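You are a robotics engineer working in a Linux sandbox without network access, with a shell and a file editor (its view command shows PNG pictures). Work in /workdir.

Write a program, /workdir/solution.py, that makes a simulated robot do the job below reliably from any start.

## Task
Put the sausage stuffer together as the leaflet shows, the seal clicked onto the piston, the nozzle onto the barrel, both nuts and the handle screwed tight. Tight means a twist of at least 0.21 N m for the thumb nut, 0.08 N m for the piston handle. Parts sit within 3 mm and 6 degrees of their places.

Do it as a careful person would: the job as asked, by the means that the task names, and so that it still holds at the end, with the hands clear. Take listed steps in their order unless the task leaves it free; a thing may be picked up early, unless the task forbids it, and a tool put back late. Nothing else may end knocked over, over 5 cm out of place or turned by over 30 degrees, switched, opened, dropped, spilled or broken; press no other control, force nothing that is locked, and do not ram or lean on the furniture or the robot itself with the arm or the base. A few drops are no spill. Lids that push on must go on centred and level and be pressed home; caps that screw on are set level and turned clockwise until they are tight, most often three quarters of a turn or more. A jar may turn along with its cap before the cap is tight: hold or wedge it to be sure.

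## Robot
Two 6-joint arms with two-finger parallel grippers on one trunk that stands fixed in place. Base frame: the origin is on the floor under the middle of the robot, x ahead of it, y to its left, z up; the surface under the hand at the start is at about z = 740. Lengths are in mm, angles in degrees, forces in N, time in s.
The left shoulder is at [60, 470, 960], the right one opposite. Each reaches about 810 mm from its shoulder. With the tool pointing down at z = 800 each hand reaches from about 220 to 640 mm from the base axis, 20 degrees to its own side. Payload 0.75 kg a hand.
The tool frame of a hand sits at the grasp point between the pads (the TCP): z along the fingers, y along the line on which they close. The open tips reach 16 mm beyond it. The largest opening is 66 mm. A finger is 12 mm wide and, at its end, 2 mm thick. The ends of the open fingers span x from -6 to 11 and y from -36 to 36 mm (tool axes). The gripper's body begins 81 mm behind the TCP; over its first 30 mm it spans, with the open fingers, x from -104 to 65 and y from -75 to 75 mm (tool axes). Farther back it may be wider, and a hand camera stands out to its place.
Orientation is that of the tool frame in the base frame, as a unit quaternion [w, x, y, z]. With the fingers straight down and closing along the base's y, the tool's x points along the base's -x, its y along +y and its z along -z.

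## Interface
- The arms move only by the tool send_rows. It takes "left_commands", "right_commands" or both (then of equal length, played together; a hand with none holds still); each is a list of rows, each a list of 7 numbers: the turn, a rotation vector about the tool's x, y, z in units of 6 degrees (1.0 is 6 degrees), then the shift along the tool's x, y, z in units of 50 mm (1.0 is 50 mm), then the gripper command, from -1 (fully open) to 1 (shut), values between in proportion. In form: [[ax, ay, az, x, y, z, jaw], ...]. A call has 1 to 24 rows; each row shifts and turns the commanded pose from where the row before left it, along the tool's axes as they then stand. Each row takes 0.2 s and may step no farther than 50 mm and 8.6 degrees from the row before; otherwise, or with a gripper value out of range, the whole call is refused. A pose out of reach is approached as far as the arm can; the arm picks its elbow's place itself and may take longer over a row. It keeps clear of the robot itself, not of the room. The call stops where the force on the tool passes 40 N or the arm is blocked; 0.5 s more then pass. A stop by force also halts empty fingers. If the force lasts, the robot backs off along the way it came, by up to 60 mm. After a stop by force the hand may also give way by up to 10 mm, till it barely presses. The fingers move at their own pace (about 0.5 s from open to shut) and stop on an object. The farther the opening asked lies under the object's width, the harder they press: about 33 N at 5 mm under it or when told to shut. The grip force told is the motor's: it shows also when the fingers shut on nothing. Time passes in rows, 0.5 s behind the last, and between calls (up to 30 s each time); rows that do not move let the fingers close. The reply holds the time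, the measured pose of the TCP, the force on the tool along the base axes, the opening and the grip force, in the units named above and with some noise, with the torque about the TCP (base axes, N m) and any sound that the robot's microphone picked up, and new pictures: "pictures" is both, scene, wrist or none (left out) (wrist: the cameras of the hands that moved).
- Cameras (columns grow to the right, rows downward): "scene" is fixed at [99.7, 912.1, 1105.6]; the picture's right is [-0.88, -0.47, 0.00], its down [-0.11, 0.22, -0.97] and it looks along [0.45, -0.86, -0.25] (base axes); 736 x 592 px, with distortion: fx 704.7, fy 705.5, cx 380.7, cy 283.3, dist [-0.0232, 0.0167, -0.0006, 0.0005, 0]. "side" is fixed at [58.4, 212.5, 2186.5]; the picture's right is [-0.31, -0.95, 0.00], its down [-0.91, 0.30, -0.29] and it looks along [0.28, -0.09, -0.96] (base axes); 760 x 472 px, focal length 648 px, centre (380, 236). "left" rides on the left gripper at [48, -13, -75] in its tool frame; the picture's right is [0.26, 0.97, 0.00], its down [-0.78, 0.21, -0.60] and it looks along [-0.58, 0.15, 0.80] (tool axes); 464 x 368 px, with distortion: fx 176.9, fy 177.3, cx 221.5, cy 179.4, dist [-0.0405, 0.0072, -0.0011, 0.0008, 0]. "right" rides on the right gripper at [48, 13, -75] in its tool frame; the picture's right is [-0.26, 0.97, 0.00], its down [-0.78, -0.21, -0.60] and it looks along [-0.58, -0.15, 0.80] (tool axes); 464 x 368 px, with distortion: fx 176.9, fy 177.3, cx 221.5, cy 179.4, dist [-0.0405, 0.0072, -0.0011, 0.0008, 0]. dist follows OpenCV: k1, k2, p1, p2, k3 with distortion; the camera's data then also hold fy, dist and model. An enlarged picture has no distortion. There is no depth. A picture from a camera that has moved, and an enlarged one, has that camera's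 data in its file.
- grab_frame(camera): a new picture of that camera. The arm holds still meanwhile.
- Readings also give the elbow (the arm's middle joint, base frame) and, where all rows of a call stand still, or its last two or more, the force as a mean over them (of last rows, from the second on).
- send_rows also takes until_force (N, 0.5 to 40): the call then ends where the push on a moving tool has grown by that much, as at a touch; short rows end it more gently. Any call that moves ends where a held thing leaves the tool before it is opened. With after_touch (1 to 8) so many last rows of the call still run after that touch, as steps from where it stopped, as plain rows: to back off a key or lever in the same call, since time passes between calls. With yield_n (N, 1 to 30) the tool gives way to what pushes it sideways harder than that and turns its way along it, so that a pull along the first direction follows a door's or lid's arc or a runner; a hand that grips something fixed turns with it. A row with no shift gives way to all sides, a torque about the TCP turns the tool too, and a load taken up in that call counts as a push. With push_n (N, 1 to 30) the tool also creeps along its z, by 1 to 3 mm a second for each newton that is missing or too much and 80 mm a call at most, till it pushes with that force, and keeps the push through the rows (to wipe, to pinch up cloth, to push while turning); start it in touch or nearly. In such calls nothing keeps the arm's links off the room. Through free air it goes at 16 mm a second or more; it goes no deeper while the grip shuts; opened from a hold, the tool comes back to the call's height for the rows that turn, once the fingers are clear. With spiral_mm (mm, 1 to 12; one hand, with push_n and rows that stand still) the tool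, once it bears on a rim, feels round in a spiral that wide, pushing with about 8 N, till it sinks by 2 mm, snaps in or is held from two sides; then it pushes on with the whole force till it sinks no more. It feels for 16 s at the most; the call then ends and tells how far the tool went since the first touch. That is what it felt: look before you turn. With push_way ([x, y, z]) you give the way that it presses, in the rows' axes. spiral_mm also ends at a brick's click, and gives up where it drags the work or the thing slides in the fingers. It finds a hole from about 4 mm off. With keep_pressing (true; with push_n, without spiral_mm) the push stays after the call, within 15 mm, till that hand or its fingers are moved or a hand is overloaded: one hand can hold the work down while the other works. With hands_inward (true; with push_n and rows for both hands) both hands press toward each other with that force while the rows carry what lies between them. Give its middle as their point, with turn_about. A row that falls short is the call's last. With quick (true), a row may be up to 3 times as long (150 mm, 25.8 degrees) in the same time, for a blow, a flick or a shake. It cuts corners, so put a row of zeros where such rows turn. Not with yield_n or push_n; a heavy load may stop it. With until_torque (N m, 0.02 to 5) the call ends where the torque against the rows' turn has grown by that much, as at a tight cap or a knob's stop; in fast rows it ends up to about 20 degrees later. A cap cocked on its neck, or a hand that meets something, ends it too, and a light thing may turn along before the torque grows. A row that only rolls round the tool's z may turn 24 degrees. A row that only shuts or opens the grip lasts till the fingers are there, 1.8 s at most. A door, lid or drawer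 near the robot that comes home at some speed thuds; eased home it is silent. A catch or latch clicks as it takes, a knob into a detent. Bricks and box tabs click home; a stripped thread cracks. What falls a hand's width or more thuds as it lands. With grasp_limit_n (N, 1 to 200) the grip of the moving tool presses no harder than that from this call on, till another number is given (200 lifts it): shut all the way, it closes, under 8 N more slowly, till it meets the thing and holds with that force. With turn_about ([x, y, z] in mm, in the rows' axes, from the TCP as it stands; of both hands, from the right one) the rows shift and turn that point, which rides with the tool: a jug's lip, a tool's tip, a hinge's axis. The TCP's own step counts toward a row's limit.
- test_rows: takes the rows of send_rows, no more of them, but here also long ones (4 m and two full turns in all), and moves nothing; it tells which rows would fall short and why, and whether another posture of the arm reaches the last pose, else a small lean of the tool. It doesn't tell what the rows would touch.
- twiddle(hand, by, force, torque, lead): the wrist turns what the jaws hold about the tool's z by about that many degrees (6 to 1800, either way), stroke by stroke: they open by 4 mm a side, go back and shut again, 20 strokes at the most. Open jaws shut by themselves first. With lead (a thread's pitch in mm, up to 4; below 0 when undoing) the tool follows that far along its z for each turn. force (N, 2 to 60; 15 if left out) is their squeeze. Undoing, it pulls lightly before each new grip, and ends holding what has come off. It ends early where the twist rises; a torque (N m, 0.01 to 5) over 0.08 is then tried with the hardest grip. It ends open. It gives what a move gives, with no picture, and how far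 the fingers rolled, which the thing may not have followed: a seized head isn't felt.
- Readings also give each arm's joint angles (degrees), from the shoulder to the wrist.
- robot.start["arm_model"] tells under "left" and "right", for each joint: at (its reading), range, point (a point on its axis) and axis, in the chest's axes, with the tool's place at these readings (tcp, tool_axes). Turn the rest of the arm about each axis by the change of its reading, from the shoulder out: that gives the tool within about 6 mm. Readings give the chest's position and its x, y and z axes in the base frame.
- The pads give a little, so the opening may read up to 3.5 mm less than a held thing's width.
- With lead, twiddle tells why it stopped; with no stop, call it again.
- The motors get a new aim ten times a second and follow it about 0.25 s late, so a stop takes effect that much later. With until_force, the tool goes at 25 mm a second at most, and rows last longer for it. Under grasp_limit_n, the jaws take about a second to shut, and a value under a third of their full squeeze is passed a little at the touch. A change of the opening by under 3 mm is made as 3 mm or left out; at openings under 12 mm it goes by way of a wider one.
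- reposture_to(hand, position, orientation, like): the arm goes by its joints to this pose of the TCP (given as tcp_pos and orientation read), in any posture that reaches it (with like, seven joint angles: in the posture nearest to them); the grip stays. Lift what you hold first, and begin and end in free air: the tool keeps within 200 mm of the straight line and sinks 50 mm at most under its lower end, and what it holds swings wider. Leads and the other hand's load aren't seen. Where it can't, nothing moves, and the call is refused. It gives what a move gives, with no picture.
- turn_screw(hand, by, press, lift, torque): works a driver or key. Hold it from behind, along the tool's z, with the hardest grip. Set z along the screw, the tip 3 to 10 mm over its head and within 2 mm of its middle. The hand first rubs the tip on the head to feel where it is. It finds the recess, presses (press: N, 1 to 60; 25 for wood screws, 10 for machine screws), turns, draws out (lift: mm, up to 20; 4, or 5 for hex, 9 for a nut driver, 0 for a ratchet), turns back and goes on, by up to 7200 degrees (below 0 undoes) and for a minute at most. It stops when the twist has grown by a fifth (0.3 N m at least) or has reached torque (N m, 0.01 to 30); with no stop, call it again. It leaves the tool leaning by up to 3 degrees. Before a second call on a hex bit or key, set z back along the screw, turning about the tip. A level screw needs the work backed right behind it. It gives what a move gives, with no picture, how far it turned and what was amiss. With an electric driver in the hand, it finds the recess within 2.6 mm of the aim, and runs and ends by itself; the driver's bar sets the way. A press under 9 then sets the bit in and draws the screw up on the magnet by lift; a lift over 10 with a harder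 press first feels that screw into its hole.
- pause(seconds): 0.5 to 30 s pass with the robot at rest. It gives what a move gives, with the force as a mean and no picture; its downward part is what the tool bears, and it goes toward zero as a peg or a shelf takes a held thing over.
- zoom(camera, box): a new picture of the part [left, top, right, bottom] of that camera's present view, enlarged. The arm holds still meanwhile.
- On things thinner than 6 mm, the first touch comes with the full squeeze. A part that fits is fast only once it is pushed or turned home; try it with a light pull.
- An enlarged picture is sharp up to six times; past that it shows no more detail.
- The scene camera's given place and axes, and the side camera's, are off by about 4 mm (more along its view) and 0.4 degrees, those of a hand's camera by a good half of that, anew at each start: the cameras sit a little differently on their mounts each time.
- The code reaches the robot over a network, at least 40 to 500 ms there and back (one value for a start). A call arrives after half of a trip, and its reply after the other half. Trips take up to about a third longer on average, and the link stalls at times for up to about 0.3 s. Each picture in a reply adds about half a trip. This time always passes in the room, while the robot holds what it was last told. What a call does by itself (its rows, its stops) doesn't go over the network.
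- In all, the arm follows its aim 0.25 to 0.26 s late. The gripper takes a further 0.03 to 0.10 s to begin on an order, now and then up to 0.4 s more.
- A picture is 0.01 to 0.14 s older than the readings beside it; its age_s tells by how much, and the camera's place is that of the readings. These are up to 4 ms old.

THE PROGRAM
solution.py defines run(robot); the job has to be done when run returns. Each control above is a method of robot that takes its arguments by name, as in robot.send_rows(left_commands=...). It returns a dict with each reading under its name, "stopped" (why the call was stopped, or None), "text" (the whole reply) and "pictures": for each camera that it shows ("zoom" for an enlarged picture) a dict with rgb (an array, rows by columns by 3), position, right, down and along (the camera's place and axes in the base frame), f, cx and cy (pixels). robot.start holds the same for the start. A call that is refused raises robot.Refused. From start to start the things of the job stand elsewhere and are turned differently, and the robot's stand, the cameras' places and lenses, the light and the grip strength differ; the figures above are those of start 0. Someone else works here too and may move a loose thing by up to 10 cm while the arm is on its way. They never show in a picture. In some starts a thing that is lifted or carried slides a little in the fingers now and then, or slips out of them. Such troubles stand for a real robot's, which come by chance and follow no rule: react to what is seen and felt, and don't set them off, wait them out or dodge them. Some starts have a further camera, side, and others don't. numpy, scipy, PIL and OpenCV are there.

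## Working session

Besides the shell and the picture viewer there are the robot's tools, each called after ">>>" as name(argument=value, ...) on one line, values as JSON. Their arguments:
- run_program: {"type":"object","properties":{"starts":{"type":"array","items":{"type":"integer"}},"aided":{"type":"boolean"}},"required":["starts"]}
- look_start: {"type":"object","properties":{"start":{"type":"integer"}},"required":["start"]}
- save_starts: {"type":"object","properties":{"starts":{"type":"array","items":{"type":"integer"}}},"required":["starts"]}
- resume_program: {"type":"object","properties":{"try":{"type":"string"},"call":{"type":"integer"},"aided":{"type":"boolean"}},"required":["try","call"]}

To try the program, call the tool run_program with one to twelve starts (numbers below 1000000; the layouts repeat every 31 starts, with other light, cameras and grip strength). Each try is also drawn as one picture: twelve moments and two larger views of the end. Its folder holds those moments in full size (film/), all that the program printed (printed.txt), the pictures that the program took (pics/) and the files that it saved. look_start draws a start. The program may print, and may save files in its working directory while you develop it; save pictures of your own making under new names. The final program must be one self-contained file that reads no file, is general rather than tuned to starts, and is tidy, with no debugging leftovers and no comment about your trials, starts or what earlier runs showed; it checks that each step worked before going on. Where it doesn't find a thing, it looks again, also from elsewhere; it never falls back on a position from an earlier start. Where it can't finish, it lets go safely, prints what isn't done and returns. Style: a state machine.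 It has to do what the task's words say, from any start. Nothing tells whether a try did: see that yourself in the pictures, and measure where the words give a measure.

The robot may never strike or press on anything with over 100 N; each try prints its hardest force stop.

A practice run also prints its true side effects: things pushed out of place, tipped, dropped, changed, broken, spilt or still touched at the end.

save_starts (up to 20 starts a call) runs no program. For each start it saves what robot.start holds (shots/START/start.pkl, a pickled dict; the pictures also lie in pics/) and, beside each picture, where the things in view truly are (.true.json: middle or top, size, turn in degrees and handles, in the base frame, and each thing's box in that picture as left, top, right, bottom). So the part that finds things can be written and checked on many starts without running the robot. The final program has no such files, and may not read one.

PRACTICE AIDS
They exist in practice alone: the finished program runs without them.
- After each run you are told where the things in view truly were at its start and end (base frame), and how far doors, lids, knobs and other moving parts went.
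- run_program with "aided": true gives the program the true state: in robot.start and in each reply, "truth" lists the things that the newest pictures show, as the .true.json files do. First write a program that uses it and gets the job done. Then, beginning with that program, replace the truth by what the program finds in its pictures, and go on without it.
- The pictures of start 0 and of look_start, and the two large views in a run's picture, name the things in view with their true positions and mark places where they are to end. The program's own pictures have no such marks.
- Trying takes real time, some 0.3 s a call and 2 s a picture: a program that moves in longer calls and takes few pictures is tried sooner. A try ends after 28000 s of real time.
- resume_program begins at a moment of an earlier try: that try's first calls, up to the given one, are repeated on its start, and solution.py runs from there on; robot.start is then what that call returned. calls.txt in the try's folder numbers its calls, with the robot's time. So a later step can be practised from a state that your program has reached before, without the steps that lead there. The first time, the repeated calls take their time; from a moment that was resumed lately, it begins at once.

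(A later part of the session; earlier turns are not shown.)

```bash
cd /workdir && cat src/world.py src/room.py src/route.py
```

```text
from see import *

# ------------------------------------------------------------- world model

CAMERA_MOUNT = {"left": frame((47.7, -12.6, -75), turn((-31.16, -24.0, 72.47))),
                "right": frame((47.7, 12.6, -75), turn((-25.66, -33.4, 100.8)))}
MID_POSTURE = np.array([40.0, 20.0, 85.0, 0.0, 70.0, 0.0])
DRIFT = np.array([0.04, 0.04, 0.06, 0.1, 0.1, 0.1])
# An arm's errors: joint offsets, their slopes, their local drift, the shoulder's pose, two link lengths.
OFFSET, SLOPE, LOCAL, ROOT, LINKS = slice(0, 6), slice(6, 12), slice(12, 18), slice(18, 24), slice(24, 26)
ARM_SIGMA = np.r_[1.2, 1, 1, 3.5, 2.5, 2.5, 0.3, 0.4, 0.4, 0.3, 0.3, 0.1, DRIFT, 4, 4, 3, 0.6, 0.6, 0.01, 1.5, 1.5]
EXACT = (0.01,) * 6


class World:
    """A Kalman filter over a tree of frames: the arms' errors, the cameras and the parts."""

    def __init__(self):
        self.P = np.diag(np.tile(ARM_SIGMA, 2) ** 2)
        self.errors = {hand: np.zeros(len(ARM_SIGMA)) for hand in SIDE}
        self.slots = {hand + " wrist": slice(k * len(ARM_SIGMA), (k + 1) * len(ARM_SIGMA))
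                      for k, hand in enumerate(SIDE)}
        self.joints, self.openings = {}, {}
        self.parents, self.locals, self.parts = {}, {}, []
        for hand in SIDE:
            self.put(hand, np.eye(4), (0.4, 0.4, 0.7, 0.1, 0.1, 0.1), hand + " wrist")
            self.put(hand + " camera", CAMERA_MOUNT[hand], (2, 2, 4, 0.25, 0.25, 0.25), hand + " wrist")

    def put(self, name, local, sigmas, parent=None):
        """Set a frame anew, with the uncertainty `sigmas` in its own axes."""
        if name not in self.slots:
            self.slots[name] = slice(len(self.P), len(self.P) + 6)
            self.P = np.pad(self.P, (0, 6))
        self.parents[name], self.locals[name] = parent, local
        self.parts = self.parts + [part for part in self.parents if kind_of(part) in MESH
                                   and part not in self.parts and self.rides_on(part, name)]
        self.P[self.slots[name]] = self.P[:, self.slots[name]] = 0
        self.loosen(name, sigmas)

    def forget(self, name):
        """A part, and all that is on it, is no longer known to be anywhere."""
        self.attach(name, None)
        self.parts = [part for part in self.parts if not self.rides_on(part, name)]

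    def imagine(self, name, local, parent=None):
        """A copy for planning, with one part elsewhere."""
        other = copy.copy(self)
        other.locals, other.parents = {**self.locals, name: local}, {**self.parents, name: parent}
        other.parts = [*self.parts, *([] if name in self.parts else [name])]
        return other

    def loosen(self, name, sigmas, pivot=np.eye(4)):
        """A frame may have moved by `sigmas`, about the frame `pivot` fixed in it."""
        A = carry(inv(pivot))
        self.P[self.slots[name], self.slots[name]] += A @ np.diag(np.square(sigmas)) @ A.T

    def pivot(self, name):
        """The frame in a part about which it is apt to move: the hand that holds it, or its middle, set level."""
        if self.parents[name] in SIDE:
            return inv(self.locals[name])
        return frame(MESH[kind_of(name)].middle * [1, 1, tilt_of(self.pose(name)) > 30], self.pose(name)[:3, :3].T)

    def loosened(self, name, sigmas):
        """A copy in which a part may have moved by `sigmas` about its pivot."""
        other = copy.copy(self)
        other.P = self.P.copy()
        other.loosen(name, sigmas, self.pivot(name))
        return other

    def attach(self, name, parent):
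        """From now on the frame moves with another one (None: with the table)."""
        self.locals[name], J = self.relative(name, parent)
        self.parents[name] = parent
        F = np.eye(len(self.P))
        F[self.slots[name]] = J
        self.P = F @ self.P @ F.T

    def move_joints(self, hand, q):
        if hand in self.joints:
            keep = math.exp(-0.5 * np.linalg.norm((q - self.joints[hand]) * [1, 1, 1, 0.5, 0.5, 0.3]) / 20)
            k = self.slots[hand + " wrist"].start + np.arange(LOCAL.start, LOCAL.stop)
            self.errors[hand][LOCAL] *= keep
            self.P[k] *= keep
            self.P[:, k] *= keep
            self.P[k, k] += (1 - keep ** 2) * DRIFT ** 2
        self.joints[hand] = q

    def wrist(self, hand, q, with_jacobian=False):
        """Where the tool frame truly is when the joints read q."""
        e, spread = self.errors[hand], (q - MID_POSTURE) / 60
        tool, points, axes = chain(hand, q + e[OFFSET] + e[SLOPE] * spread + e[LOCAL])
        links, root = unit(np.diff(points[1:4], axis=0)), frame(shoulder(hand))
        T = root @ twist(e[ROOT]) @ inv(root) @ frame(e[LINKS] @ links) @ tool
        if not with_jacobian:
            return T
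        Rt = tool[:3, :3].T
        joints = np.vstack([Rt @ np.radians(cross(axes, tool[:3, 3] - points)).T, Rt @ axes.T])
        return T, np.c_[joints, joints * spread, joints, carry(inv(root) @ tool), np.r_[Rt @ links.T, np.zeros((3, 2))]]

    def tool(self, hand, q):
        return self.wrist(hand, q) @ self.locals[hand]

    def solve(self, hand, T, near):
        """The joint readings near `near` at which the fingers truly have the pose T, or None."""
        q = near
        for _ in range(3):
            q = inverse(hand, T @ inv(self.tool(hand, q)) @ forward(hand, q), q)
            if q is None:
                break
        return q

    def postures(self, hand, T):
        """About the joint readings for each of many poses of the fingers."""
        e, root = self.errors[hand], frame(shoulder(hand))
        return inverses(hand, root @ inv(twist(e[ROOT])) @ inv(root) @ T) - e[OFFSET]

    def pose(self, name):
        if name is None:
            return np.eye(4)
        if name.endswith("wrist"):
            return self.wrist(name.split()[0], self.joints[name.split()[0]])
        return self.pose(self.parents[name]) @ self.locals[name]

    def locate(self, name):
        """A frame's pose, and its twist for a change of the state."""
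        J = np.zeros((6, len(self.P)))
        if name is None:
            return np.eye(4), J
        if name.endswith("wrist"):
            T, J[:, self.slots[name]] = self.wrist(name.split()[0], self.joints[name.split()[0]], True)
            return T, J
        T, J = self.locate(self.parents[name])
        J = carry(self.locals[name]) @ J
        J[:, self.slots[name]] += np.eye(6)
        return T @ self.locals[name], J

    def relative(self, name, other):
        (T, J), (S, K) = self.locate(name), self.locate(other)
        L = inv(S) @ T
        return L, J - carry(L) @ K

    def doubt(self, name, other=None, pivot=np.eye(4)):
        """The uncertainty of one frame (at `pivot`) against another."""
        J = carry(pivot) @ self.relative(name, other)[1]
        return np.sqrt(np.diag(J @ self.P @ J.T))

    def nudge(self, dx):
        for name, slot in self.slots.items():
            if name.endswith("wrist"):
                self.errors[name.split()[0]] += dx[slot]
            else:
                self.locals[name] = self.locals[name] @ twist(dx[slot])

    def update(self, name, other, measured, information, gradient=np.zeros(6), noise=np.zeros((6, 6))):
        """Take in a measured pose of one frame in another."""
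        applied = np.zeros(len(self.P))
        for _ in range(3):
            T, J = self.relative(name, other)
            gain = self.P @ J.T @ np.linalg.inv(np.eye(6) + information @ (J @ self.P @ J.T + noise))
            dx = gain @ (information @ (untwist(inv(T) @ measured) + J @ applied) + gradient)
            self.nudge(dx - applied)
            applied = dx
        self.P = self.P - gain @ information @ J @ self.P
        self.P = (self.P + self.P.T) / 2

    def rests(self, name, height, other=None, sigmas=(0.2, 0.15)):
        """Take in that a part stands level, with its origin at that height in another frame."""
        T = self.relative(name, other)[0]
        level = frame((T[0, 3], T[1, 3], height)) @ rz(yaw_of(T))
        self.update(name, other, level, np.diag([0, 0, sigmas[0] ** -2, sigmas[1] ** -2, sigmas[1] ** -2, 0]))

    def rides_on(self, name, carrier):
        return name is not None and (name == carrier or self.rides_on(self.parents.get(name), carrier))

    def footing(self, name):
        """The part at the bottom of the stack that a part is in; None if a hand holds it."""
        if name not in self.parts:
            return None
        return name if self.parents[name] is None else self.footing(self.parents[name])

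    def group(self, name, carrier=None):
        """The parts that move with a frame, with their poses in it (or in `carrier`)."""
        back = inv(self.pose(carrier or name))
        return [(part, back @ self.pose(part)) for part in self.parts if self.rides_on(part, name)]

    def meshes(self, name):
        return fingers(self.openings[name]) if name in SIDE else [(MESH[kind_of(name)], np.eye(4))]

    def screens(self, camera, without):
        """Everything that may hide something, in the camera's frame."""
        back = inv(self.pose(camera))
        found = [(mesh, back @ self.pose(name) @ local) for name in self.parts + list(SIDE)
                 if name != without and kind_of(name) != "tray" for mesh, local in self.meshes(name)]
        for hand in SIDE:
            if not camera.startswith(hand):
                points = chain(hand, self.joints[hand])[1]
                found.append((GRIPPER_MESH[hand], back @ self.pose(hand)))
                found += [(LINK_MESH, back @ frame(a, swing(UP, b - a))) for a, b in zip(points[1:3], points[2:4])]
        return found

    def expect(self, name, camera):
        """A thing's expected pose before a camera, its uncertainty, and the part of that due to the picture."""
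        T, J = self.relative(name, camera)
        ray = T[:3, :3].T @ T[:3, 3]
        noise = np.diag(np.square([0.12, 0.12, 0.12, 0.1, 0.1, 0.1]))
        noise[:3, :3] += np.outer(ray, ray) * 0.006 ** 2
        return T, J @ self.P @ J.T + noise, noise

    def fit(self, picture, camera, name):
        T, covariance, _ = self.expect(name, camera)
        return Fit(picture, self.meshes(name), T, covariance, self.screens(camera, name))

    def accept(self, camera, name, fit):
        self.update(name, camera, fit.pose, fit.information, fit.gradient, self.expect(name, camera)[2])
from world import *

# --------------------------------------------------------------- clearance


def prism(hx, hy, r, z0, z1, T=np.eye(4), wall=1e6):
    """A solid for distance tests: a rounded rectangle, hollow if `wall` is given, from z0 to z1."""
    return T @ shift(z=(z0 + z1) / 2), (hx, hy, r, wall, (z1 - z0) / 2)


def cylinder(r, z0, z1, T=np.eye(4), wall=1e6):
    return prism(r, r, r, z0, z1, T, wall)


def box(x0, x1, y0, y1, z0, z1):
    return prism((x1 - x0) / 2, (y1 - y0) / 2, 0, z0, z1, shift((x0 + x1) / 2, (y0 + y1) / 2))


def limb(a, b, r):
    return cylinder(r, -r / 2, np.linalg.norm(b - a) + r / 2, frame(a, swing(UP, b - a)))


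SOLIDS = {
    "base": [prism(62.5, 100, 19.5, 0, PLATE), cylinder(47.2, PLATE, CUP_TOP, wall=6.4),
             *[cylinder(r, 0, z, shift(y=y)) for y in (POST_Y, -POST_Y) for r, z in ((8, POST_SHOULDER), (4, STUD_TOP))]],
    "barrel": [cylinder(40.5, 0, BARREL_TOP, wall=2.6), cylinder(12.5, 40, SPIGOT_X, shift(z=OUTLET_Z) @ ry(90))],
    "nozzle": [cylinder(15, 0, 30, ry(90)), cylinder(9, 30, 100, ry(90))],
    "piston": [cylinder(36, 0, FLANGE), cylinder(29, 0, HUB_TOP), cylinder(7.8, 0, ROD_TOP), cylinder(4, 0, PISTON_TOP)],
    "seal": [cylinder(36.5, 0, 12, wall=7.2)],
    "bridge": [prism(17, 93, 16.5, 0, BRIDGE_THICKNESS)],
    "nut": [cylinder(15.5, 0, 19)],
    "handle": [cylinder(13, 0, 30), cylinder(8.5, -50, 50, shift(z=20) @ ry(90))],
    "tray": [prism(160, 140, 20, 0, 10, wall=5)],
}
CRADLE = [box(17, 25, 55.5, 94.5, 4, 25), box(78, 86, 62.5, 87.5, 4, 25)]
ROBOT = [box(-400, 180, -630, 630, 0, 830), *[cylinder(80, -130, 40, frame(shoulder(hand))) for hand in SIDE]]
TRAYS = ("left tray", "right tray")
BERTH = {"arm": 15, "robot": 6, "clutter": 5}


def gripper_body(hand):
    y = -12.6 * SIDE[hand]
    return [box(-23, 23, -76, 76, -101, -76), box(-38, 25, -22, 22, -145, -101), box(25, 65, y - 12, y + 12, -100, -76),
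            prism(23.5, 24, 0, -14, 14, shift(-88, 0, -121) @ ry(27)), box(-72, -38, -22, 22, -140, -112)]


def skin(solids, spacing):
    """Points on the surface of solids."""
    points = []
    for T, (hx, hy, r, _, hz) in solids:
        corners = oblong(hx, hy, r, int(r * 1.6 / spacing) + 2)
        sides = zip(corners, np.roll(corners, -1, 0))
        ring = np.concatenate([np.linspace(a, b, int(np.ceil(np.linalg.norm(b - a) / spacing - 1e-6)), endpoint=False)
                               for a, b in sides])
        points += [apply(T, np.c_[ring, np.full(len(ring), z)]) for z in np.linspace(-hz, hz, int(2 * hz / spacing) + 2)]
    return np.concatenate(points)


def finger_points():
    z = np.r_[16, 12, 7, np.arange(0, -72, -8.0)]
    x0, x1, y0, y1 = (np.interp(z, FINGER[:, 0], FINGER[:, k]) for k in (1, 2, 3, 4))
    x0, x1 = np.minimum(x0, TIP_X - 8), np.maximum(x1, TIP_X + 8)
    return np.concatenate([np.c_[x0 + s * (x1 - x0), y, z] for s in (0, 0.33, 0.67, 1) for y in (y0, y1)])


FINGER_POINTS = finger_points()
BODY_POINTS = {hand: skin(gripper_body(hand), 12) for hand in SIDE}
PART_POINTS = {kind: skin(solids, 12) for kind, solids in SOLIDS.items()}


def floor_height(world, points):
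    """The height of what a loose part would rest on at each point."""
    height = np.full(len(points), TABLE)
    for name, half, rise in [(tray, (157, 137), TRAY_FLOOR - TABLE) for tray in TRAYS] + [("base", (62, 100), PLATE)]:
        if name in world.parts:
            height[(abs(apply(inv(world.pose(name)), points)[:, :2]) < half).all(1)] = TABLE + rise
    return height


def work_area(world):
    """Least and greatest x and y of the part of the table that the trays show to be there."""
    corners = np.concatenate([apply(world.pose(tray), PART_POINTS["tray"])[:, :2] for tray in TRAYS])
    return corners.min(0), corners.max(0)


class Room:
    """What one arm has to keep clear of, as the world model stands."""

    def __init__(self, world, hand, other_arm=True, table_weight=1.0):
        self.world, self.hand = world, hand
        found = [("table", *box(-400, 1500, -1500, 1500, 0, TABLE))] + [("robot", *solid) for solid in ROBOT]
        for name in world.parts:
            T = world.pose(name)
            found += [(name, T @ local, size) for local, size in SOLIDS[kind_of(name)]]
            if name in TRAYS:
                found.append(("table", *prism(160, 140, 20, 0, TRAY_FLOOR - TABLE, T)))
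            if name == "left tray":
                found += [("cradle", T @ local, size) for local, size in CRADLE]
        if all(tray in world.parts for tray in TRAYS):
            back = max(world.pose(name)[0, 3] + (170 if name in TRAYS else 130)
                       for name in (*TRAYS, "base") if name in world.parts)
            found.append(("clutter", *prism(300, 1500, 0, -100, 300, shift(back, 0, TABLE) @ ry(15) @ shift(300))))
        if other_arm:
            other = OTHER[hand]
            T, points = world.pose(other), chain(other, world.joints[other])[1]
            half = world.openings[other] / 2
            solids = gripper_body(other) + [box(-28, 28, -half - 28, half + 28, -76, -25),
                                            box(-18, 16, -half - 20, half + 20, -25, 16)]
            found += [("arm", T @ local, size) for local, size in solids]
            found += [("arm", *limb(a, b, 45)) for a, b in zip(points[1:4], [*points[2:4], apply(T, (0, 0, -150))])]
        self.names = np.array([name for name, _, _ in found])
        self.back = np.array([inv(T)[:3] for _, T, _ in found], np.float32)
        self.sizes = np.array([size for _, _, size in found], np.float32)
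        self.berth = np.array([BERTH.get(name, 0) for name in self.names], np.float32)
        self.weight = np.where(self.names == "table", table_weight, 1.0)

    def distances(self, points, which=slice(None)):
        X = self.back[which] @ np.r_[points.T, [np.ones(len(points))]].astype(np.float32)
        hx, hy, r, wall, hz = self.sizes[which].T[:, :, None]
        a, b = abs(X[:, 0]) - hx + r, abs(X[:, 1]) - hy + r
        flat = np.hypot(np.maximum(a, 0), np.maximum(b, 0)) + np.minimum(np.maximum(a, b), 0) - r
        flat, up = np.maximum(flat, -flat - wall), abs(X[:, 2]) - hz
        inside = np.minimum(np.maximum(flat, up), 0)
        return np.hypot(np.maximum(flat, 0), np.maximum(up, 0)) + inside - self.berth[which, None]

    def nearest(self, points, ignore=(), within=40):
        """The least distance from the points to any solid."""
        middle = (points.min(0) + points.max(0)) / 2
        near = self.distances(middle[None])[:, 0] < np.linalg.norm(points - middle, axis=1).max() + within
        for name in ignore:
            near &= self.names != name
        return float((self.distances(points, near).min(1) * self.weight[near]).min(initial=within))

    def gaps(self, points, ignore=()):
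        """The distance from each point to the nearest solid."""
        return self.distances(points, ~np.isin(self.names, ignore)).min(0, initial=1000)

    def clearance(self, q, opening, load=(), mating=(), T=None, enough=-np.inf):
        """Room to spare for the arm at q; no more is tested once it is under `enough`. `load` lists the
        carried parts with their poses in the hand. They may touch the things `mating`."""
        T = self.world.tool(self.hand, q) if T is None else T
        carried, finger = [name for name, _ in load], FINGER_POINTS + [0, opening / 2, 0]
        least = self.nearest(apply(T, np.r_[finger, finger * [1, -1, 1]]), carried)
        if least > enough:
            least = min(least, self.nearest(apply(T, BODY_POINTS[self.hand]), carried) - 2)
        for name, local in load:
            if least > enough:
                least = min(least, self.nearest(apply(T @ local, PART_POINTS[kind_of(name)]), [*carried, *mating]))
        if least > enough:
            joints = chain(self.hand, q)[1]
            arm = np.r_[np.linspace(joints[2], joints[3], 9), np.linspace(joints[3], apply(T, (0, 0, -150)), 3)]
            least = min(least, self.nearest(arm, carried, 80) - 40)
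        return least
from room import *

# ------------------------------------------------------ postures and routes

WORKING_LOW = np.array([-75, -75, 27, -120, 16, -158])
WORKING_HIGH = np.array([125, 66, 160, 120, 118, 158])


def strain(q):
    """A cost that grows as postures near the limits within which the arm works well, and is endless beyond."""
    _, _, elbow, roll, pitch, spin = np.moveaxis(q, -1, 0)
    over = np.array([(50 - elbow) / 12, (elbow - 135) / 20, (abs(roll) - 60) / 40, (40 - pitch) / 14,
                     (pitch - 100) / 10, (abs(spin) - 70) / 60])
    return np.where(((q > WORKING_LOW) & (q < WORKING_HIGH)).all(-1), (np.maximum(over, 0) ** 2).sum(0), np.inf)


def lifted(hand, q, rise):
    """The posture with the tool that much higher, drawn in towards the shoulder as far as needed."""
    T = forward(hand, q)
    inward = heading(bearing(shoulder(hand) - T[:3, 3]))
    for back in range(0, 260, 20):
        high = inverse(hand, frame(rise * UP + back * inward) @ T, q)
        if high is not None and high[2] > min(q[2], 35) - 1:
            return high if high[4] < JOINT_HIGH[4] - 4 and abs(high - q)[3:].max() < 120 else None
    return None


def between(hand, a, b):
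    """Postures from a to b, some 25 mm apart, with the tool's tilt changing evenly."""
    A, B = forward(hand, a), forward(hand, b)
    count = int(max(abs(b - a) / [3, 3, 4, 6, 6, 7])) + 1
    path = []
    for s in np.arange(1, count + 1) / count:
        q = a + s * (b - a)
        T = forward(hand, q)
        up = T[:3, :3] @ ((1 - s) * A[2, :3] + s * B[2, :3])
        level = inverse(hand, about(apply(T, (0, 0, -WRIST_TO_TCP)), swing(up, UP)) @ T, q)
        path.append((q, level))
    steps = np.diff([a] + [q if level is None else level for q, level in path], axis=0)
    even = abs(steps).max() < 14 and all(level is not None and 12 < level[4] < 122 and abs(level).max() < 170
                                         for _, level in path)
    return [level if even else q for q, level in path]


def route(room, start, goal, opening, load=()):
    """A joint path that keeps clear of everything, or None."""
    hand, known = room.hand, {}

    def clearance(q):
        key = tuple(q.round(2))
        if key not in known:
            known[key] = room.clearance(q, opening, load)
        return known[key]

    def free(path, margin):
        for q in sorted(path, key=lambda q: hash(q[1])):
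            T = forward(hand, q)
            if clearance(q) < min(margin, *[spare - 2.5 + 0.15 * gap(T, end)[0] for end, spare in ends]):
                return False
        return True

    ends = [(forward(hand, q), clearance(q)) for q in (start, goal)]
    for margin, patience in ((28, 25), (12, 90)):
        firsts, lasts = [(0, start)], [(0, goal)]
        for rise in (40, 90, 150, 220, 300):
            for found, q in ((firsts, start), (lasts, goal)):
                high = lifted(hand, q, rise)
                if high is not None and free(between(hand, q, high), margin):
                    found.append((rise, high))
        options = [(up + down, [a, b]) for up, a in firsts for down, b in lasts]
        for share in (0.5, 0.0, 1.0):
            for fold in (100, 135):
                via = start + share * (goal - start)
                via[1:5] = 65 - fold, fold, 0, 100
                options += [(cost + 600, [a, via, b]) for cost, (a, b) in options[:len(firsts) * len(lasts)]]
        for _, vias in sorted(options, key=lambda option: option[0])[:patience]:
            stops = [start, *vias, goal]
            legs = [between(hand, a, b) for a, b in zip(stops, stops[1:]) if a is not b]
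            if all(free(leg, margin) for leg in legs):
                return [q for leg in legs for q in leg]
    return None


def viewpoints(hand, target, ranges, slants):
    """Tool frames from which the hand's camera sees a point; `slants` pairs its elevation with the tool's lean."""
    home, found = bearing(shoulder(hand) - target), []
    for distance in ranges:
        for side in home + np.arange(-100, 101, 25):
            for height, lean in slants:
                T = tool_frame((0, 0, 0), side - 10 * SIDE[hand], lean)
                eye = apply(frame(target) @ rz(side) @ ry(-height), (distance, 0, 0))
                found.append(frame(eye - (T @ CAMERA_MOUNT[hand])[:3, 3]) @ T)
    return np.array(found)[strain(inverses(hand, np.array(found))) < 3]
```

```bash
cd /workdir && cat src/see.py src/plan.py
```

```text
from parts import *

# ------------------------------------------------------------ edge fitting

RANDOM = np.random.default_rng(0)
EDGE_NOISE = 0.05


def camera_frame(data):
    axes = np.array([data["right"], data["down"], data["along"]], float).T
    return frame(data["position"], Rotation.from_matrix(axes).as_matrix())


def smooth(image, sigma):
    return cv2.GaussianBlur(image, (0, 0), sigma)


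class Lens:
    """A camera without distortion."""

    def __init__(self, f, centre, size):
        self.f, self.centre, self.size = float(f), np.array(centre, float), np.array(size)

    def pixel(self, points):
        return self.centre + self.f * points[..., :2] / np.maximum(points[..., 2:], 1e-3)

    def ray(self, pixels):
        xy = (np.asarray(pixels, float) - self.centre) / self.f
        return np.concatenate([xy, np.ones_like(xy[..., :1])], -1)


class Picture(Lens):
    """An enlarged (and so undistorted) picture."""

    def __init__(self, data):
        self.rgb = np.asarray(data["rgb"])[:, :, :3]
        super().__init__(data["f"], (data["cx"], data["cy"]), self.rgb.shape[1::-1])
        self.stated = camera_frame(data)
        self.tones = smooth(np.sqrt(self.rgb.astype(np.float32) + 8), 0.7)
        self.fields = {}

    def sample(self, uv):
        uv = uv.astype(np.float32)
        return cv2.remap(self.tones, uv[..., 0], uv[..., 1], cv2.INTER_LINEAR, borderMode=cv2.BORDER_REPLICATE)

    def without(self, screens):
        """A copy with no edges where the given meshes are."""
        mask = np.zeros(self.tones.shape[:2], np.uint8)
        for mesh, T in screens:
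            corners = apply(T, mesh.triangles)
            for triangle in np.clip(self.pixel(corners[(corners[..., 2] > 8).all(1)]), -9000, 9000):
                cv2.fillConvexPoly(mask, triangle.round().astype(np.int32), 1)
        other = copy.copy(self)
        other.fields = {0: self.field(0) * (cv2.dilate(mask, np.ones((5, 5), np.uint8)) == 0)}
        return other

    def field(self, level):
        """Three complex edge maps, blurred by 2**level: any edge (at twice its angle), redness, lightness."""
        if level not in self.fields:
            if level == 0:
                tones = smooth(self.tones, 0.7)
                g = (cv2.Sobel(tones, cv2.CV_32F, 1, 0) + 1j * cv2.Sobel(tones, cv2.CV_32F, 0, 1)) / 8
                red, light = g[..., 0] - g[..., 1], g.mean(2)
                maps = [(g ** 2).mean(2) / (1.3 * smooth((abs(g) ** 2).mean(2), 1.3) + 0.06 ** 2),
                        red / np.sqrt(1.3 * smooth(abs(red) ** 2, 1.3) + 0.25 ** 2),
                        light / np.sqrt(1.3 * smooth(abs(light) ** 2, 1.3) + 0.25 ** 2)]
            else:
                sigma = 1.2 * math.sqrt(3) * 2 ** (level - 1)
                maps = [2 * (smooth(m.real, sigma) + 1j * smooth(m.imag, sigma)) for m in self.field(level - 1)]
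            maps = np.array(maps, np.complex64)
            maps[:, [0, -1]] = maps[:, :, [0, -1]] = 0
            self.fields[level] = maps
        return self.fields[level]


class Outline:
    """The visible edge points of a group of meshes, at the pose T before the camera."""

    def __init__(self, picture, group, T, screens=(), spacing=4.0, margin=-3):
        self.picture = picture
        found = []
        for mesh, local in group:
            points, tangents, outward, colours, contour = mesh.outline(inv(T @ local)[:3, 3], spacing / picture.f)
            R = local[:3, :3].T
            found.append((apply(local, points), tangents @ R, outward @ R, colours, contour))
        points, tangents, outward, colours, contour = (np.concatenate(c) for c in zip(*found))
        lifted = apply(T, points + 0.5 * outward)
        uv = picture.pixel(lifted)
        keep = (lifted[:, 2] > 15) & (uv > -margin).all(1) & (uv < picture.size - 1 + margin).all(1)
        for mesh, at in [(m, T @ local) for m, local in group] + list(screens):
            back = inv(at)
            keep[keep] = ~mesh.hides(back[:3, 3], apply(back, lifted[keep]))
        self.points, self.tangents, self.outward = points[keep], tangents[keep], outward[keep]
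        self.colours, self.contour = colours[keep], contour[keep]

    def __len__(self):
        return len(self.points)

    def project(self, T):
        """Pixels, outward normals, and the shift along them for a twist of the group."""
        X = apply(T, self.points)
        f, uv = self.picture.f, self.picture.pixel(X)
        xy, depth = X[:, :2] / X[:, 2:], X[:, 2:]
        along, out = (v[:, :2] - xy * v[:, 2:] for v in (self.tangents @ T[:3, :3].T, self.outward @ T[:3, :3].T))
        normals = unit(along[:, ::-1] * [1, -1] + 1e-12)
        normals *= np.where(np.einsum("ij,ij->i", normals, out) < 0, -1, 1)[:, None]
        g = (np.c_[normals, -np.einsum("ij,ij->i", normals, xy)] * f / depth) @ T[:3, :3]
        return uv, normals, np.c_[g, np.radians(cross(self.points, g))]

    def scores(self, T, poses, level):
        """How well the picture's edges agree with the outline at each of many poses near T."""
        normals = self.project(T)[1] @ [1, 1j]
        signed = np.flatnonzero(self.contour & (self.colours != STEEL))
        index = np.r_[np.arange(len(self)), signed]
        layer = np.r_[np.zeros(len(self), int), np.where(self.colours[signed] == RED, 1, 2)]
        weight = np.r_[normals ** 2, np.where(self.colours[signed] == BLACK, 1, -1) * normals[signed]]
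        X = poses[:, :3].astype(np.float32) @ np.r_[self.points[index].T, [np.ones(len(index))]].astype(np.float32)
        scale = np.float32(self.picture.f) / np.maximum(X[:, 2], 10)
        (width, height), centre = self.picture.size, (self.picture.centre + 0.5).astype(np.float32)
        u = np.clip(X[:, 0] * scale + centre[0], 0, width - 1).astype(np.int32)
        v = np.clip(X[:, 1] * scale + centre[1], 0, height - 1).astype(np.int32)
        seen = self.picture.field(level).ravel()[(layer * height + v) * width + u]
        return (seen @ weight.conj().astype(np.complex64)).real / len(index)

    def match(self, T, sigma):
        """For each point the offset of the likeliest edge of the right kind, its weight, and the Jacobian."""
        uv, normals, J = self.project(T)
        reach = np.ceil(2.5 * sigma + 1)
        offsets = np.arange(-reach - 0.5, reach + 0.6, 0.5)
        line = uv[:, None] + offsets[:, None] * normals[:, None]
        side = normals[:, None, ::-1] * [1.2, -1.2]
        tones = sum(self.picture.sample(line + k * side) for k in (-1, 0, 1)) / 3
        slope = tones[:, 2:] - tones[:, :-2]
        strength = np.sqrt((slope ** 2).mean(2))
        light, redness = slope.mean(2), slope[..., 0] - slope[..., 1]
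        for colour, fits in ((RED, redness < 0), (BLACK, light > 0), (WHITE, light < 0)):
            mine = (self.contour & (self.colours == colour))[:, None]
            strength = np.where(mine & ~fits, 0.3 * strength, strength)
        offsets, mid, before, after = offsets[2:-2], strength[:, 1:-1], strength[:, :-2], strength[:, 2:]
        clear = np.clip(mid - EDGE_NOISE, 0, None)
        score = clear / (clear + 0.25) * np.exp(-0.5 * (offsets / (sigma + 0.5)) ** 2)
        k = np.argmax(score * ((mid >= before) & (mid > after)), 1)
        i = np.arange(len(k))
        m, b, a, c = mid[i, k], before[i, k], after[i, k], clear[i, k]
        offset = offsets[k] + 0.25 * np.clip((a - b) / np.maximum(2 * m - a - b, 1e-6), -1, 1)
        return offset, (c / (c + 0.12)) * ((m >= b) & (m > a)), J


def twists(d):
    poses = np.tile(np.eye(4), (len(d), 1, 1))
    poses[:, :3, :3] = Rotation.from_rotvec(d[:, 3:], degrees=True).as_matrix()
    poses[:, :3, 3] = d[:, :3]
    return poses


def search(picture, group, T0, covariance, screens=()):
    """The pose within the given uncertainty at which the outline agrees best with the picture."""
    outline = Outline(picture, group, T0, screens, spacing=4.0)
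    if len(outline) > 200:
        outline = Outline(picture, group, T0, screens, spacing=len(outline) / 45)
    if len(outline) < 12:
        return T0
    J = outline.project(T0)[2]
    prior, pixels = np.linalg.inv(covariance), J.T @ J / len(J)
    spread = math.sqrt(np.trace(pixels @ covariance))
    if spread < 0.8:
        return T0
    d = RANDOM.multivariate_normal(np.zeros(6), 1.7 * covariance, int(np.clip(300 * spread, 500, 4000)))
    top = int(np.clip(np.log2(spread / 2), 0, 3))
    for level in [*range(top, 0, -1), min(top, 1), 0, 0]:
        score = outline.scores(T0, T0 @ twists(d), level) - 0.004 * np.einsum("ij,jk,ik->i", d, prior, d)
        best = d[np.argsort(-score)[:30]]
        jitter = np.linalg.inv(pixels / (0.7 * 2 ** level) ** 2 + 4 * prior)
        d = np.r_[best, np.repeat(best, 16, 0) + RANDOM.multivariate_normal(np.zeros(6), jitter, 16 * len(best))]
    return T0 @ twist(best[0])


class Fit:
    """The pose before the camera that fits a group of meshes to a picture's edges, given a prior."""

    def __init__(self, picture, group, T0, covariance, screens=()):
        prior, T = np.linalg.inv(covariance), search(picture, group, T0, covariance, screens)
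        self.information, self.gradient = np.zeros((6, 6)), np.zeros(6)
        self.score, self.count, self.spread = 0.0, 0, 0.0
        for step, sigma in enumerate((1.5, 1.2, 1.0, 0.7, 0.5, 0.5)):
            if step % 3 == 0:
                outline = Outline(picture, group, T, screens)
            if len(outline) < 12:
                break
            offset, weight, J = outline.match(T, sigma)
            known, d = untwist(inv(T0) @ T), np.zeros(6)
            for _ in range(4):
                w = weight / (1 + ((offset - J @ d) / (1.2 * sigma)) ** 2) ** 2 / (2.5 * sigma) ** 2
                H, g = J.T @ (w[:, None] * J), J.T @ (w * offset)
                d = np.linalg.solve(H + prior, g - prior @ known)
            T = T @ twist(d)
            self.information, self.gradient = H, g - H @ d
        else:
            self.score, self.count = float(outline.scores(T, T[None], 0)[0]), len(outline)
            self.spread = math.sqrt(np.trace(J.T @ J @ covariance) / len(J))
        self.pose = T
        known = untwist(inv(T0) @ T)
        self.surprise = math.sqrt(known @ prior @ known)

    @property
    def convincing(self):
        """The wider the search was (`spread`, in pixels), the better the edges have to agree."""
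        return (self.count >= 20 and self.surprise < 6 and self.score > 0.4 + 0.01 * min(self.spread, 15)
                and self.score * math.sqrt(self.count) > 2 + 1.2 * math.log1p(self.spread))
from route import *

# ------------------------------------------------- grasps, rests and joints

Grasp = namedtuple("Grasp", "pose width opening cost")
Rest = namedtuple("Rest", "pose period")
Joint = namedtuple("Joint", "target seats out entry precision span mating")
Move = namedtuple("Move", "cost hand grasp way")


def pinch(p, camera_side, lean=0.0, depth=0.0):
    """The tool frame whose pads meet at p, `depth` beyond the TCP."""
    return tool_frame(p, camera_side, lean) @ shift(-1.5 - 0.11 * depth, 0, -depth)


def nip(p, camera_side, lean):
    """The tool frame whose fingertips have their lowest corner at p."""
    return tool_frame(p, camera_side, lean) @ shift(-TIP_X - 8 * np.sign(lean), 0, -TIP_Z)


def post_grasps(y):
    return [Grasp(pinch((0, y, 64), side, lean, 6), 16, 34, 0) for side in range(0, 360, 15) for lean in (55, 68, -50)]


# The grasps, in a part's own frame, in which it can be fitted.
GRASPS = {
    "barrel": [Grasp(rz(around) @ pinch((39.5, 0, BARREL_TOP - 10), side, lean), 3, 26, (lean / 30) ** 2)
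               for around in range(0, 360, 15) for side in (90, -90) for lean in range(-45, 46, 15)],
    "nozzle": [Grasp(rx(roll) @ pinch((47, 0, 0), side, sign * lean, depth), 18.5, 40,
                     (roll / 25) ** 2 + ((lean - 20) / 40) ** 2 + (depth - 5) / 5)
               for side, sign in ((0, 1), (180, -1)) for roll in range(-30, 31, 15)
               for lean in range(-15, 61, 15) for depth in (5, 10)],
    "seal": [Grasp(rz(around) @ nip((32.9, -2 * np.sign(side * lean), 5), side, lean), 7, 24, 0)
             for around in range(0, 360, 20) for side in (90, -90) for lean in (54, -44)],
    "piston": [Grasp(pinch((0, 0, 160), side, lean, 3), 16, 40, (lean / 45) ** 2)
               for side in range(0, 360, 20) for lean in (0, 20, 40, 60, 75, -20, -40)],
    "bridge": [Grasp(nip((0, y, 2.5), side, lean), 34, 56, (lean / 25) ** 2 + (y / 20) ** 2)
               for y in (0, 20, -20) for side in (90, -90) for lean in range(-30, 46, 15)],
    "nut": [Grasp(tool_frame((0, 0, 20), side), 28.5, opening, cost)
            for side in range(30, 360, 60) for opening, cost in ((48, 0), (38, 1.5))],
    "handle": [Grasp(tool_frame((0, 0, 24), side), 26, opening, cost)
               for side in (0, 180) for opening, cost in ((46, 0), (36, 1.5))],
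}
# Further grasps, good for moving a part to another place or onto another side.
SPARE_GRASPS = {
    "barrel": [], "nozzle": [], "bridge": [],
    "seal": [Grasp(rz(around) @ nip((32.9, 0, 3), side, lean), 7, 24, 0)
             for around in range(0, 360, 30) for side in (90, -90) for lean in (0, 25)],
    "piston": [Grasp(pinch((0, 0, z), side, lean, 8), 16, 36, 1)
               for z in (60, 110) for side in range(0, 360, 20) for lean in (40, 60, 80, -40, -60)],
    "nut": [Grasp(pinch((0, 0, z), side, lean, 11), width, 44, cost + abs(12.5 - z) / 3)
            for first, width, cost in ((30, 28.5, 0), (0, 31.5, 1)) for side in range(first, 360, 60)
            for z in (15, 12.5, 9.5) for lean in range(-180, 180, 15)],
    "handle": [Grasp(pinch((0, 0, 17), side, lean, 6), 26, 44, (lean / 50) ** 2)
               for side in (0, 180) for lean in (20, 40, 55, -20, -40)]
    + [Grasp(shift(x, 0, 20) @ rx(roll) @ pinch((0, 0, 0), side, lean, depth), 17, opening, 1.5 + (depth > 9))
       for x in (28, -28) for roll in range(-180, 180, 15) for side in (0, 180) for lean in (0, 30, -30)
       for depth, opening in ((8, 34), (13, 24))],
}
PRESS_GAP = 6.0
SEAL_PRESSES = [Grasp(nip((0, 0, 12 + PRESS_GAP), side, lean), 64, 64, 0)
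                for side in range(0, 360, 10) for lean in (54, -48)]

# How a part can lie on a level surface, the usual way first, and the turn after which it looks the same.
RESTS = {
    "base": [Rest(np.eye(4), 360)],
    "tray": [Rest(rz(105), 180)],
    "barrel": [Rest(np.eye(4), 360), *[Rest(shift(-55, 0, 41.3) @ ry(88.7) @ rz(roll), 360) for roll in (66, -66)],
               Rest(shift(z=BARREL_TOP) @ rx(180), 360)],
    "nozzle": [Rest(shift(-50, 0, 17.5) @ ry(5.8), 360), Rest(shift(-50, 0, 20), 360)],
    "seal": [Rest(np.eye(4), 1)],
    "piston": [Rest(np.eye(4), 60), Rest(shift(-80, 0, 37.5) @ ry(100), 360)],
    "bridge": [Rest(np.eye(4), 180)],
    "nut": [Rest(np.eye(4), 60), Rest(shift(-12, 0, 14) @ ry(90), 360), Rest(shift(z=19.7) @ rx(180), 60)],
    "handle": [Rest(np.eye(4), 180), Rest(shift(0, 20, 13) @ rx(90), 360), Rest(shift(z=30) @ rx(180), 180)],
}


def turned(seat, step):
    return [seat @ rz(angle) for angle in range(0, 360, step)]


# Where each part belongs: its seats in the target, the way out of them, how far out it first meets
# the target, how well it has to be lined up there, the size of the view for that, and what it may touch.
JOINTS = {
    "barrel": Joint("base", [shift(z=CUP_FLOOR)], UP, 33, (0.4, 0.4, 0.8, 0.4, 0.4, 0.6), 70, ["base"]),
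    "nozzle": Joint("barrel", [shift(COLLAR_X, 0, OUTLET_Z) @ rx(roll) for roll in range(-75, 76, 15)],
                    heading(0), 19, (0.6, 0.3, 0.3, 99, 0.6, 0.6), 55, ["base", "barrel"]),
    "seal": Joint("piston", turned(shift(z=17), 20), UP, 170, (1, 1, 1.5, 1.5, 1.5, 99), 55, ["piston"]),
    "piston": Joint("barrel", turned(shift(z=4), 15), UP, 106, (0.5, 0.5, 1, 0.5, 0.5, 99), 55, ["barrel", "base"]),
    "bridge": Joint("base", turned(shift(z=POST_SHOULDER), 180), UP, 57, (0.5, 0.5, 1, 0.5, 0.5, 0.4), 95,
                    ["base", "piston"]),
    "nut": Joint("base", [seat for y in (POST_Y, -POST_Y) for seat in turned(shift(0, y, NUT_SEAT), 20)],
                 UP, 8, (0.3, 0.3, 0.6, 1, 1, 99), 35, ["base", "bridge"]),
    "handle": Joint("piston", turned(shift(z=ROD_TOP), 20), UP, 9, (0.3, 0.3, 0.6, 1, 1, 99), 50, ["piston"]),
}
NUTS = ("first nut", "second nut")
LOOSE_PARTS = ("barrel", "nozzle", "seal", "piston", "bridge", *NUTS, "handle")
HOVER, BACK_OFF, RELAY_COST = 16.0, 45.0, 6.0
GRIPPER_CORNERS = np.array([(x, y, z) for x, half, z in ((-5, 8, 16), (10, 8, 16), (-23, 76, -76), (23, 76, -76),
                                                         (-100, 24, -100), (65, 20, -76)) for y in (half, -half)])


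def is_mounted(world, name):
    return name in world.parts and world.parents[name] == JOINTS[kind_of(name)].target


def free_seats(world, name):
    joint = JOINTS[kind_of(name)]
    taken = [world.locals[nut][:3, 3] for nut in NUTS if name in NUTS and nut != name and is_mounted(world, nut)]
    return [seat for seat in joint.seats if all(np.linalg.norm(seat[:3, 3] - p) > 30 for p in taken)]


def rank(T):
    """0 for a part that is the right way up, 1 on its side, 2 upside down."""
    return round(tilt_of(T) / 90)


class Planner:
    """Chooses hands, grasps and places, for the world as it stands or as it might."""

    def __init__(self, world):
        self.world = world
        self.rooms = {hand: Room(world, hand, other_arm=False, table_weight=4) for hand in SIDE}

    def clearance(self, hand, poses, opening, load=(), mating=(), least=40.0, floor=1.0):
        for T, q in zip(poses, self.world.postures(hand, poses)):
            if least > floor:
                least = min(least, self.rooms[hand].clearance(q, opening, load, [*mating, "table"], T, floor))
        return least

    def choose(self, name, ways, grasps, mating=(), hands=tuple(SIDE), extra=0.0):
        """The easiest move of a part, or None. Each way lists the poses that the part has to take."""
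        world, at, ways, options = self.world, self.world.pose(name), np.array(ways), []
        if not len(ways):
            return None
        grasps = [g for g in grasps if apply(at @ g.pose, GRIPPER_CORNERS)[:, 2].min() > TABLE]
        G = np.array([g.pose for g in grasps]).reshape(-1, 1, 4, 4)
        approach = at @ G @ [shift(z=-back) for back in (0, BACK_OFF / 2, BACK_OFF)]
        for hand in hands:
            taking = strain(world.postures(hand, approach)).max(1)
            usable = np.flatnonzero(np.isfinite(taking))
            costs = strain(world.postures(hand, ways @ G[usable, None])).max(2, initial=0) + extra
            for g, row in zip(usable, costs + taking[usable, None]):
                options += [(row[w] + grasps[g].cost, hand, g, w) for w in np.argsort(row)[:12] if np.isfinite(row[w])]
        spare, best, group = {}, None, world.group(name)
        for cost, hand, g, w in sorted(options)[:2000]:
            if best is not None and cost > best.cost - 0.4:
                break
            grasp = grasps[g]
            if (hand, g) not in spare:
                spare[hand, g] = self.clearance(hand, approach[g], grasp.opening)
            if spare[hand, g] > 1:
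                load = [(part, inv(grasp.pose) @ local) for part, local in group]
                least = self.clearance(hand, ways[w, ::-1] @ grasp.pose, grasp.width + 7, load, mating, spare[hand, g])
                cost += (max(9 - least, 0) / 4) ** 2
                if least > 1 and (best is None or cost < best.cost):
                    best = Move(cost, hand, grasp, ways[w])
        return best

    def take(self, name, grasps, hands=tuple(SIDE)):
        """The easiest way of merely taking hold of a part, or None."""
        return self.choose(name, np.zeros((1, 0, 4, 4)), grasps, hands=hands)

    def onward(self, hand, ways, mating=(), extra=0.0):
        """The easiest of some ways for the part that a hand holds, or None."""
        load, opening = self.world.group(hand), self.world.openings[hand] + 7
        held = next(local for part, local in load if self.world.parents[part] == hand)
        costs, options = strain(self.world.postures(hand, ways @ inv(held))).max(1) + extra, []
        for w in np.argsort(costs)[:min(60, np.isfinite(costs).sum())]:
            if not options or costs[w] < min(options)[0]:
                least = self.clearance(hand, ways[w, ::-1] @ inv(held), opening, load, mating, floor=-2)
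                options += [(costs[w] + (max(9 - least, 0) / 4) ** 2, w)] if least > -2 else []
        return ways[min(options)[1]] if options else None

    def ways_in(self, name):
        joint = JOINTS[kind_of(name)]
        steps = np.linspace(joint.entry + HOVER, 0, 2 + joint.entry // 60)
        target = self.world.pose(joint.target)
        return np.array([[target @ frame(x * joint.out) @ seat for x in steps] for seat in free_seats(self.world, name)])

    def direct(self, name):
        """The move that brings a part from where it lies into its seat, or None."""
        return self.choose(name, self.ways_in(name), GRASPS[kind_of(name)], JOINTS[kind_of(name)].mating)

    def spots(self, name, count=6000, any_way_up=False):
        """Free places on the table and the trays for a part: upright, or on its side if it is upside down now."""
        world, kind, scatter = self.world, kind_of(name), np.random.default_rng(0)
        low, high = work_area(world)
        rests = np.array([rest.pose for rest in RESTS[kind][:2 if any_way_up or rank(world.pose(name)) == 2 else 1]
                          if kind != "nozzle" or tilt_of(rest.pose)])
        places = twists(scatter.uniform((max(low[0], 215), low[1], 0, 0, 0, -180), (*high, 0, 0, 0, 180), (count, 6)))
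        places[:, 2, 3] = np.minimum(floor_height(world, places[:, :3, 3]), TRAY_FLOOR)
        poses = places @ rests[np.arange(count) % len(rests)]
        X = scatter.permutation(PART_POINTS[kind])[:30] @ poses[:, :3, :3].transpose(0, 2, 1) + poses[:, None, :3, 3]
        X[..., 2] = np.minimum(X[..., 2], TABLE + 9)
        room = self.rooms["left"].gaps(X.reshape(-1, 3), ["table", *[part for part, _ in world.group(name)]])
        inside = ((X[..., :2] > low) & (X[..., :2] < high)).all((1, 2))
        return poses[inside & (room.reshape(count, -1).min(1) > 10)]

    def put_aside(self, name, spots, extra, grasps=None, hands=tuple(SIDE)):
        """The easiest move of a part to one of the spots, each with an extra cost."""
        reach = [np.maximum(np.linalg.norm(spots[:, :3, 3] - shoulder(hand), axis=1),
                            np.linalg.norm(self.world.pose(name)[:3, 3] - shoulder(hand))) for hand in hands]
        guess = extra + (np.maximum(np.min(reach, 0) - 630, 0) / 50) ** 2 + 1000 * (np.min(reach, 0) > 790)
        order = np.argsort(guess)[:min(250, np.isfinite(extra).sum())]
        ways = np.stack([shift(z=30) @ spots[order], spots[order]], 1)
        grasps = grasps or GRASPS[kind_of(name)] + SPARE_GRASPS[kind_of(name)]
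        return self.choose(name, ways, grasps, hands=hands, extra=extra[order])

    def prospects(self, name, poses):
        """For each pose of a part: about how hard it is to fit from there, and how remote it is otherwise."""
        world, grasps = self.world, GRASPS[kind_of(name)]
        G, onward, remote = np.array([g.pose for g in grasps]), [], []
        ranks = np.array([rank(T) for T in poses])
        for hand in SIDE:
            giving = strain(world.postures(hand, self.ways_in(name) @ G[:, None, None])).max(2).min(1)
            giving += [g.cost for g in grasps]
            best = np.argsort(giving)[:24]
            onward.append((strain(world.postures(hand, poses[:, None] @ G[best])) + giving[best]).min(1))
            remote.append(giving.min() + np.maximum(np.linalg.norm(poses[:, :3, 3] - shoulder(hand), axis=1), 450) / 15)
        return np.where(ranks == 0, np.min(onward, 0), np.inf), np.min(remote, 0) + 30 * ranks

    def moves(self, name, relays=3, aside=None, spots=None):
        """The moves that bring a part into its seat, by way of other places if need be; none if there is no way.
        With `aside`, the planner of the world in which the first move is made, that one is to one of `spots`."""
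        direct = None if aside else self.direct(name)
        found = [[direct]] if direct else []
        if relays and (not direct or direct.cost > RELAY_COST + 4):
            spots = self.spots(name) if spots is None else spots
            onward, remote = self.prospects(name, np.r_[spots, [self.world.pose(name)]])
            nearer = np.where((remote < remote[-1] - 4) | bool(aside), remote, np.inf)
            for extra, further in [(onward[:-1], 0)] * 4 + [(nearer[:-1], relays - 1)] * 2 * (not direct and relays > 1):
                move = (aside or self).put_aside(name, spots, extra)
                if move:
                    off = np.linalg.norm(spots - move.way[-1], axis=(1, 2))
                    rest = Planner(self.world.imagine(name, move.way[-1])).moves(name, further)
                    if rest:
                        found.append([move._replace(cost=move.cost - extra[off.argmin()] + RELAY_COST), *rest])
                        break
                    extra[off < 30] = np.inf
                else:
                    extra[:] = np.inf
        return min(found, key=lambda moves: sum(move.cost for move in moves), default=[])
```

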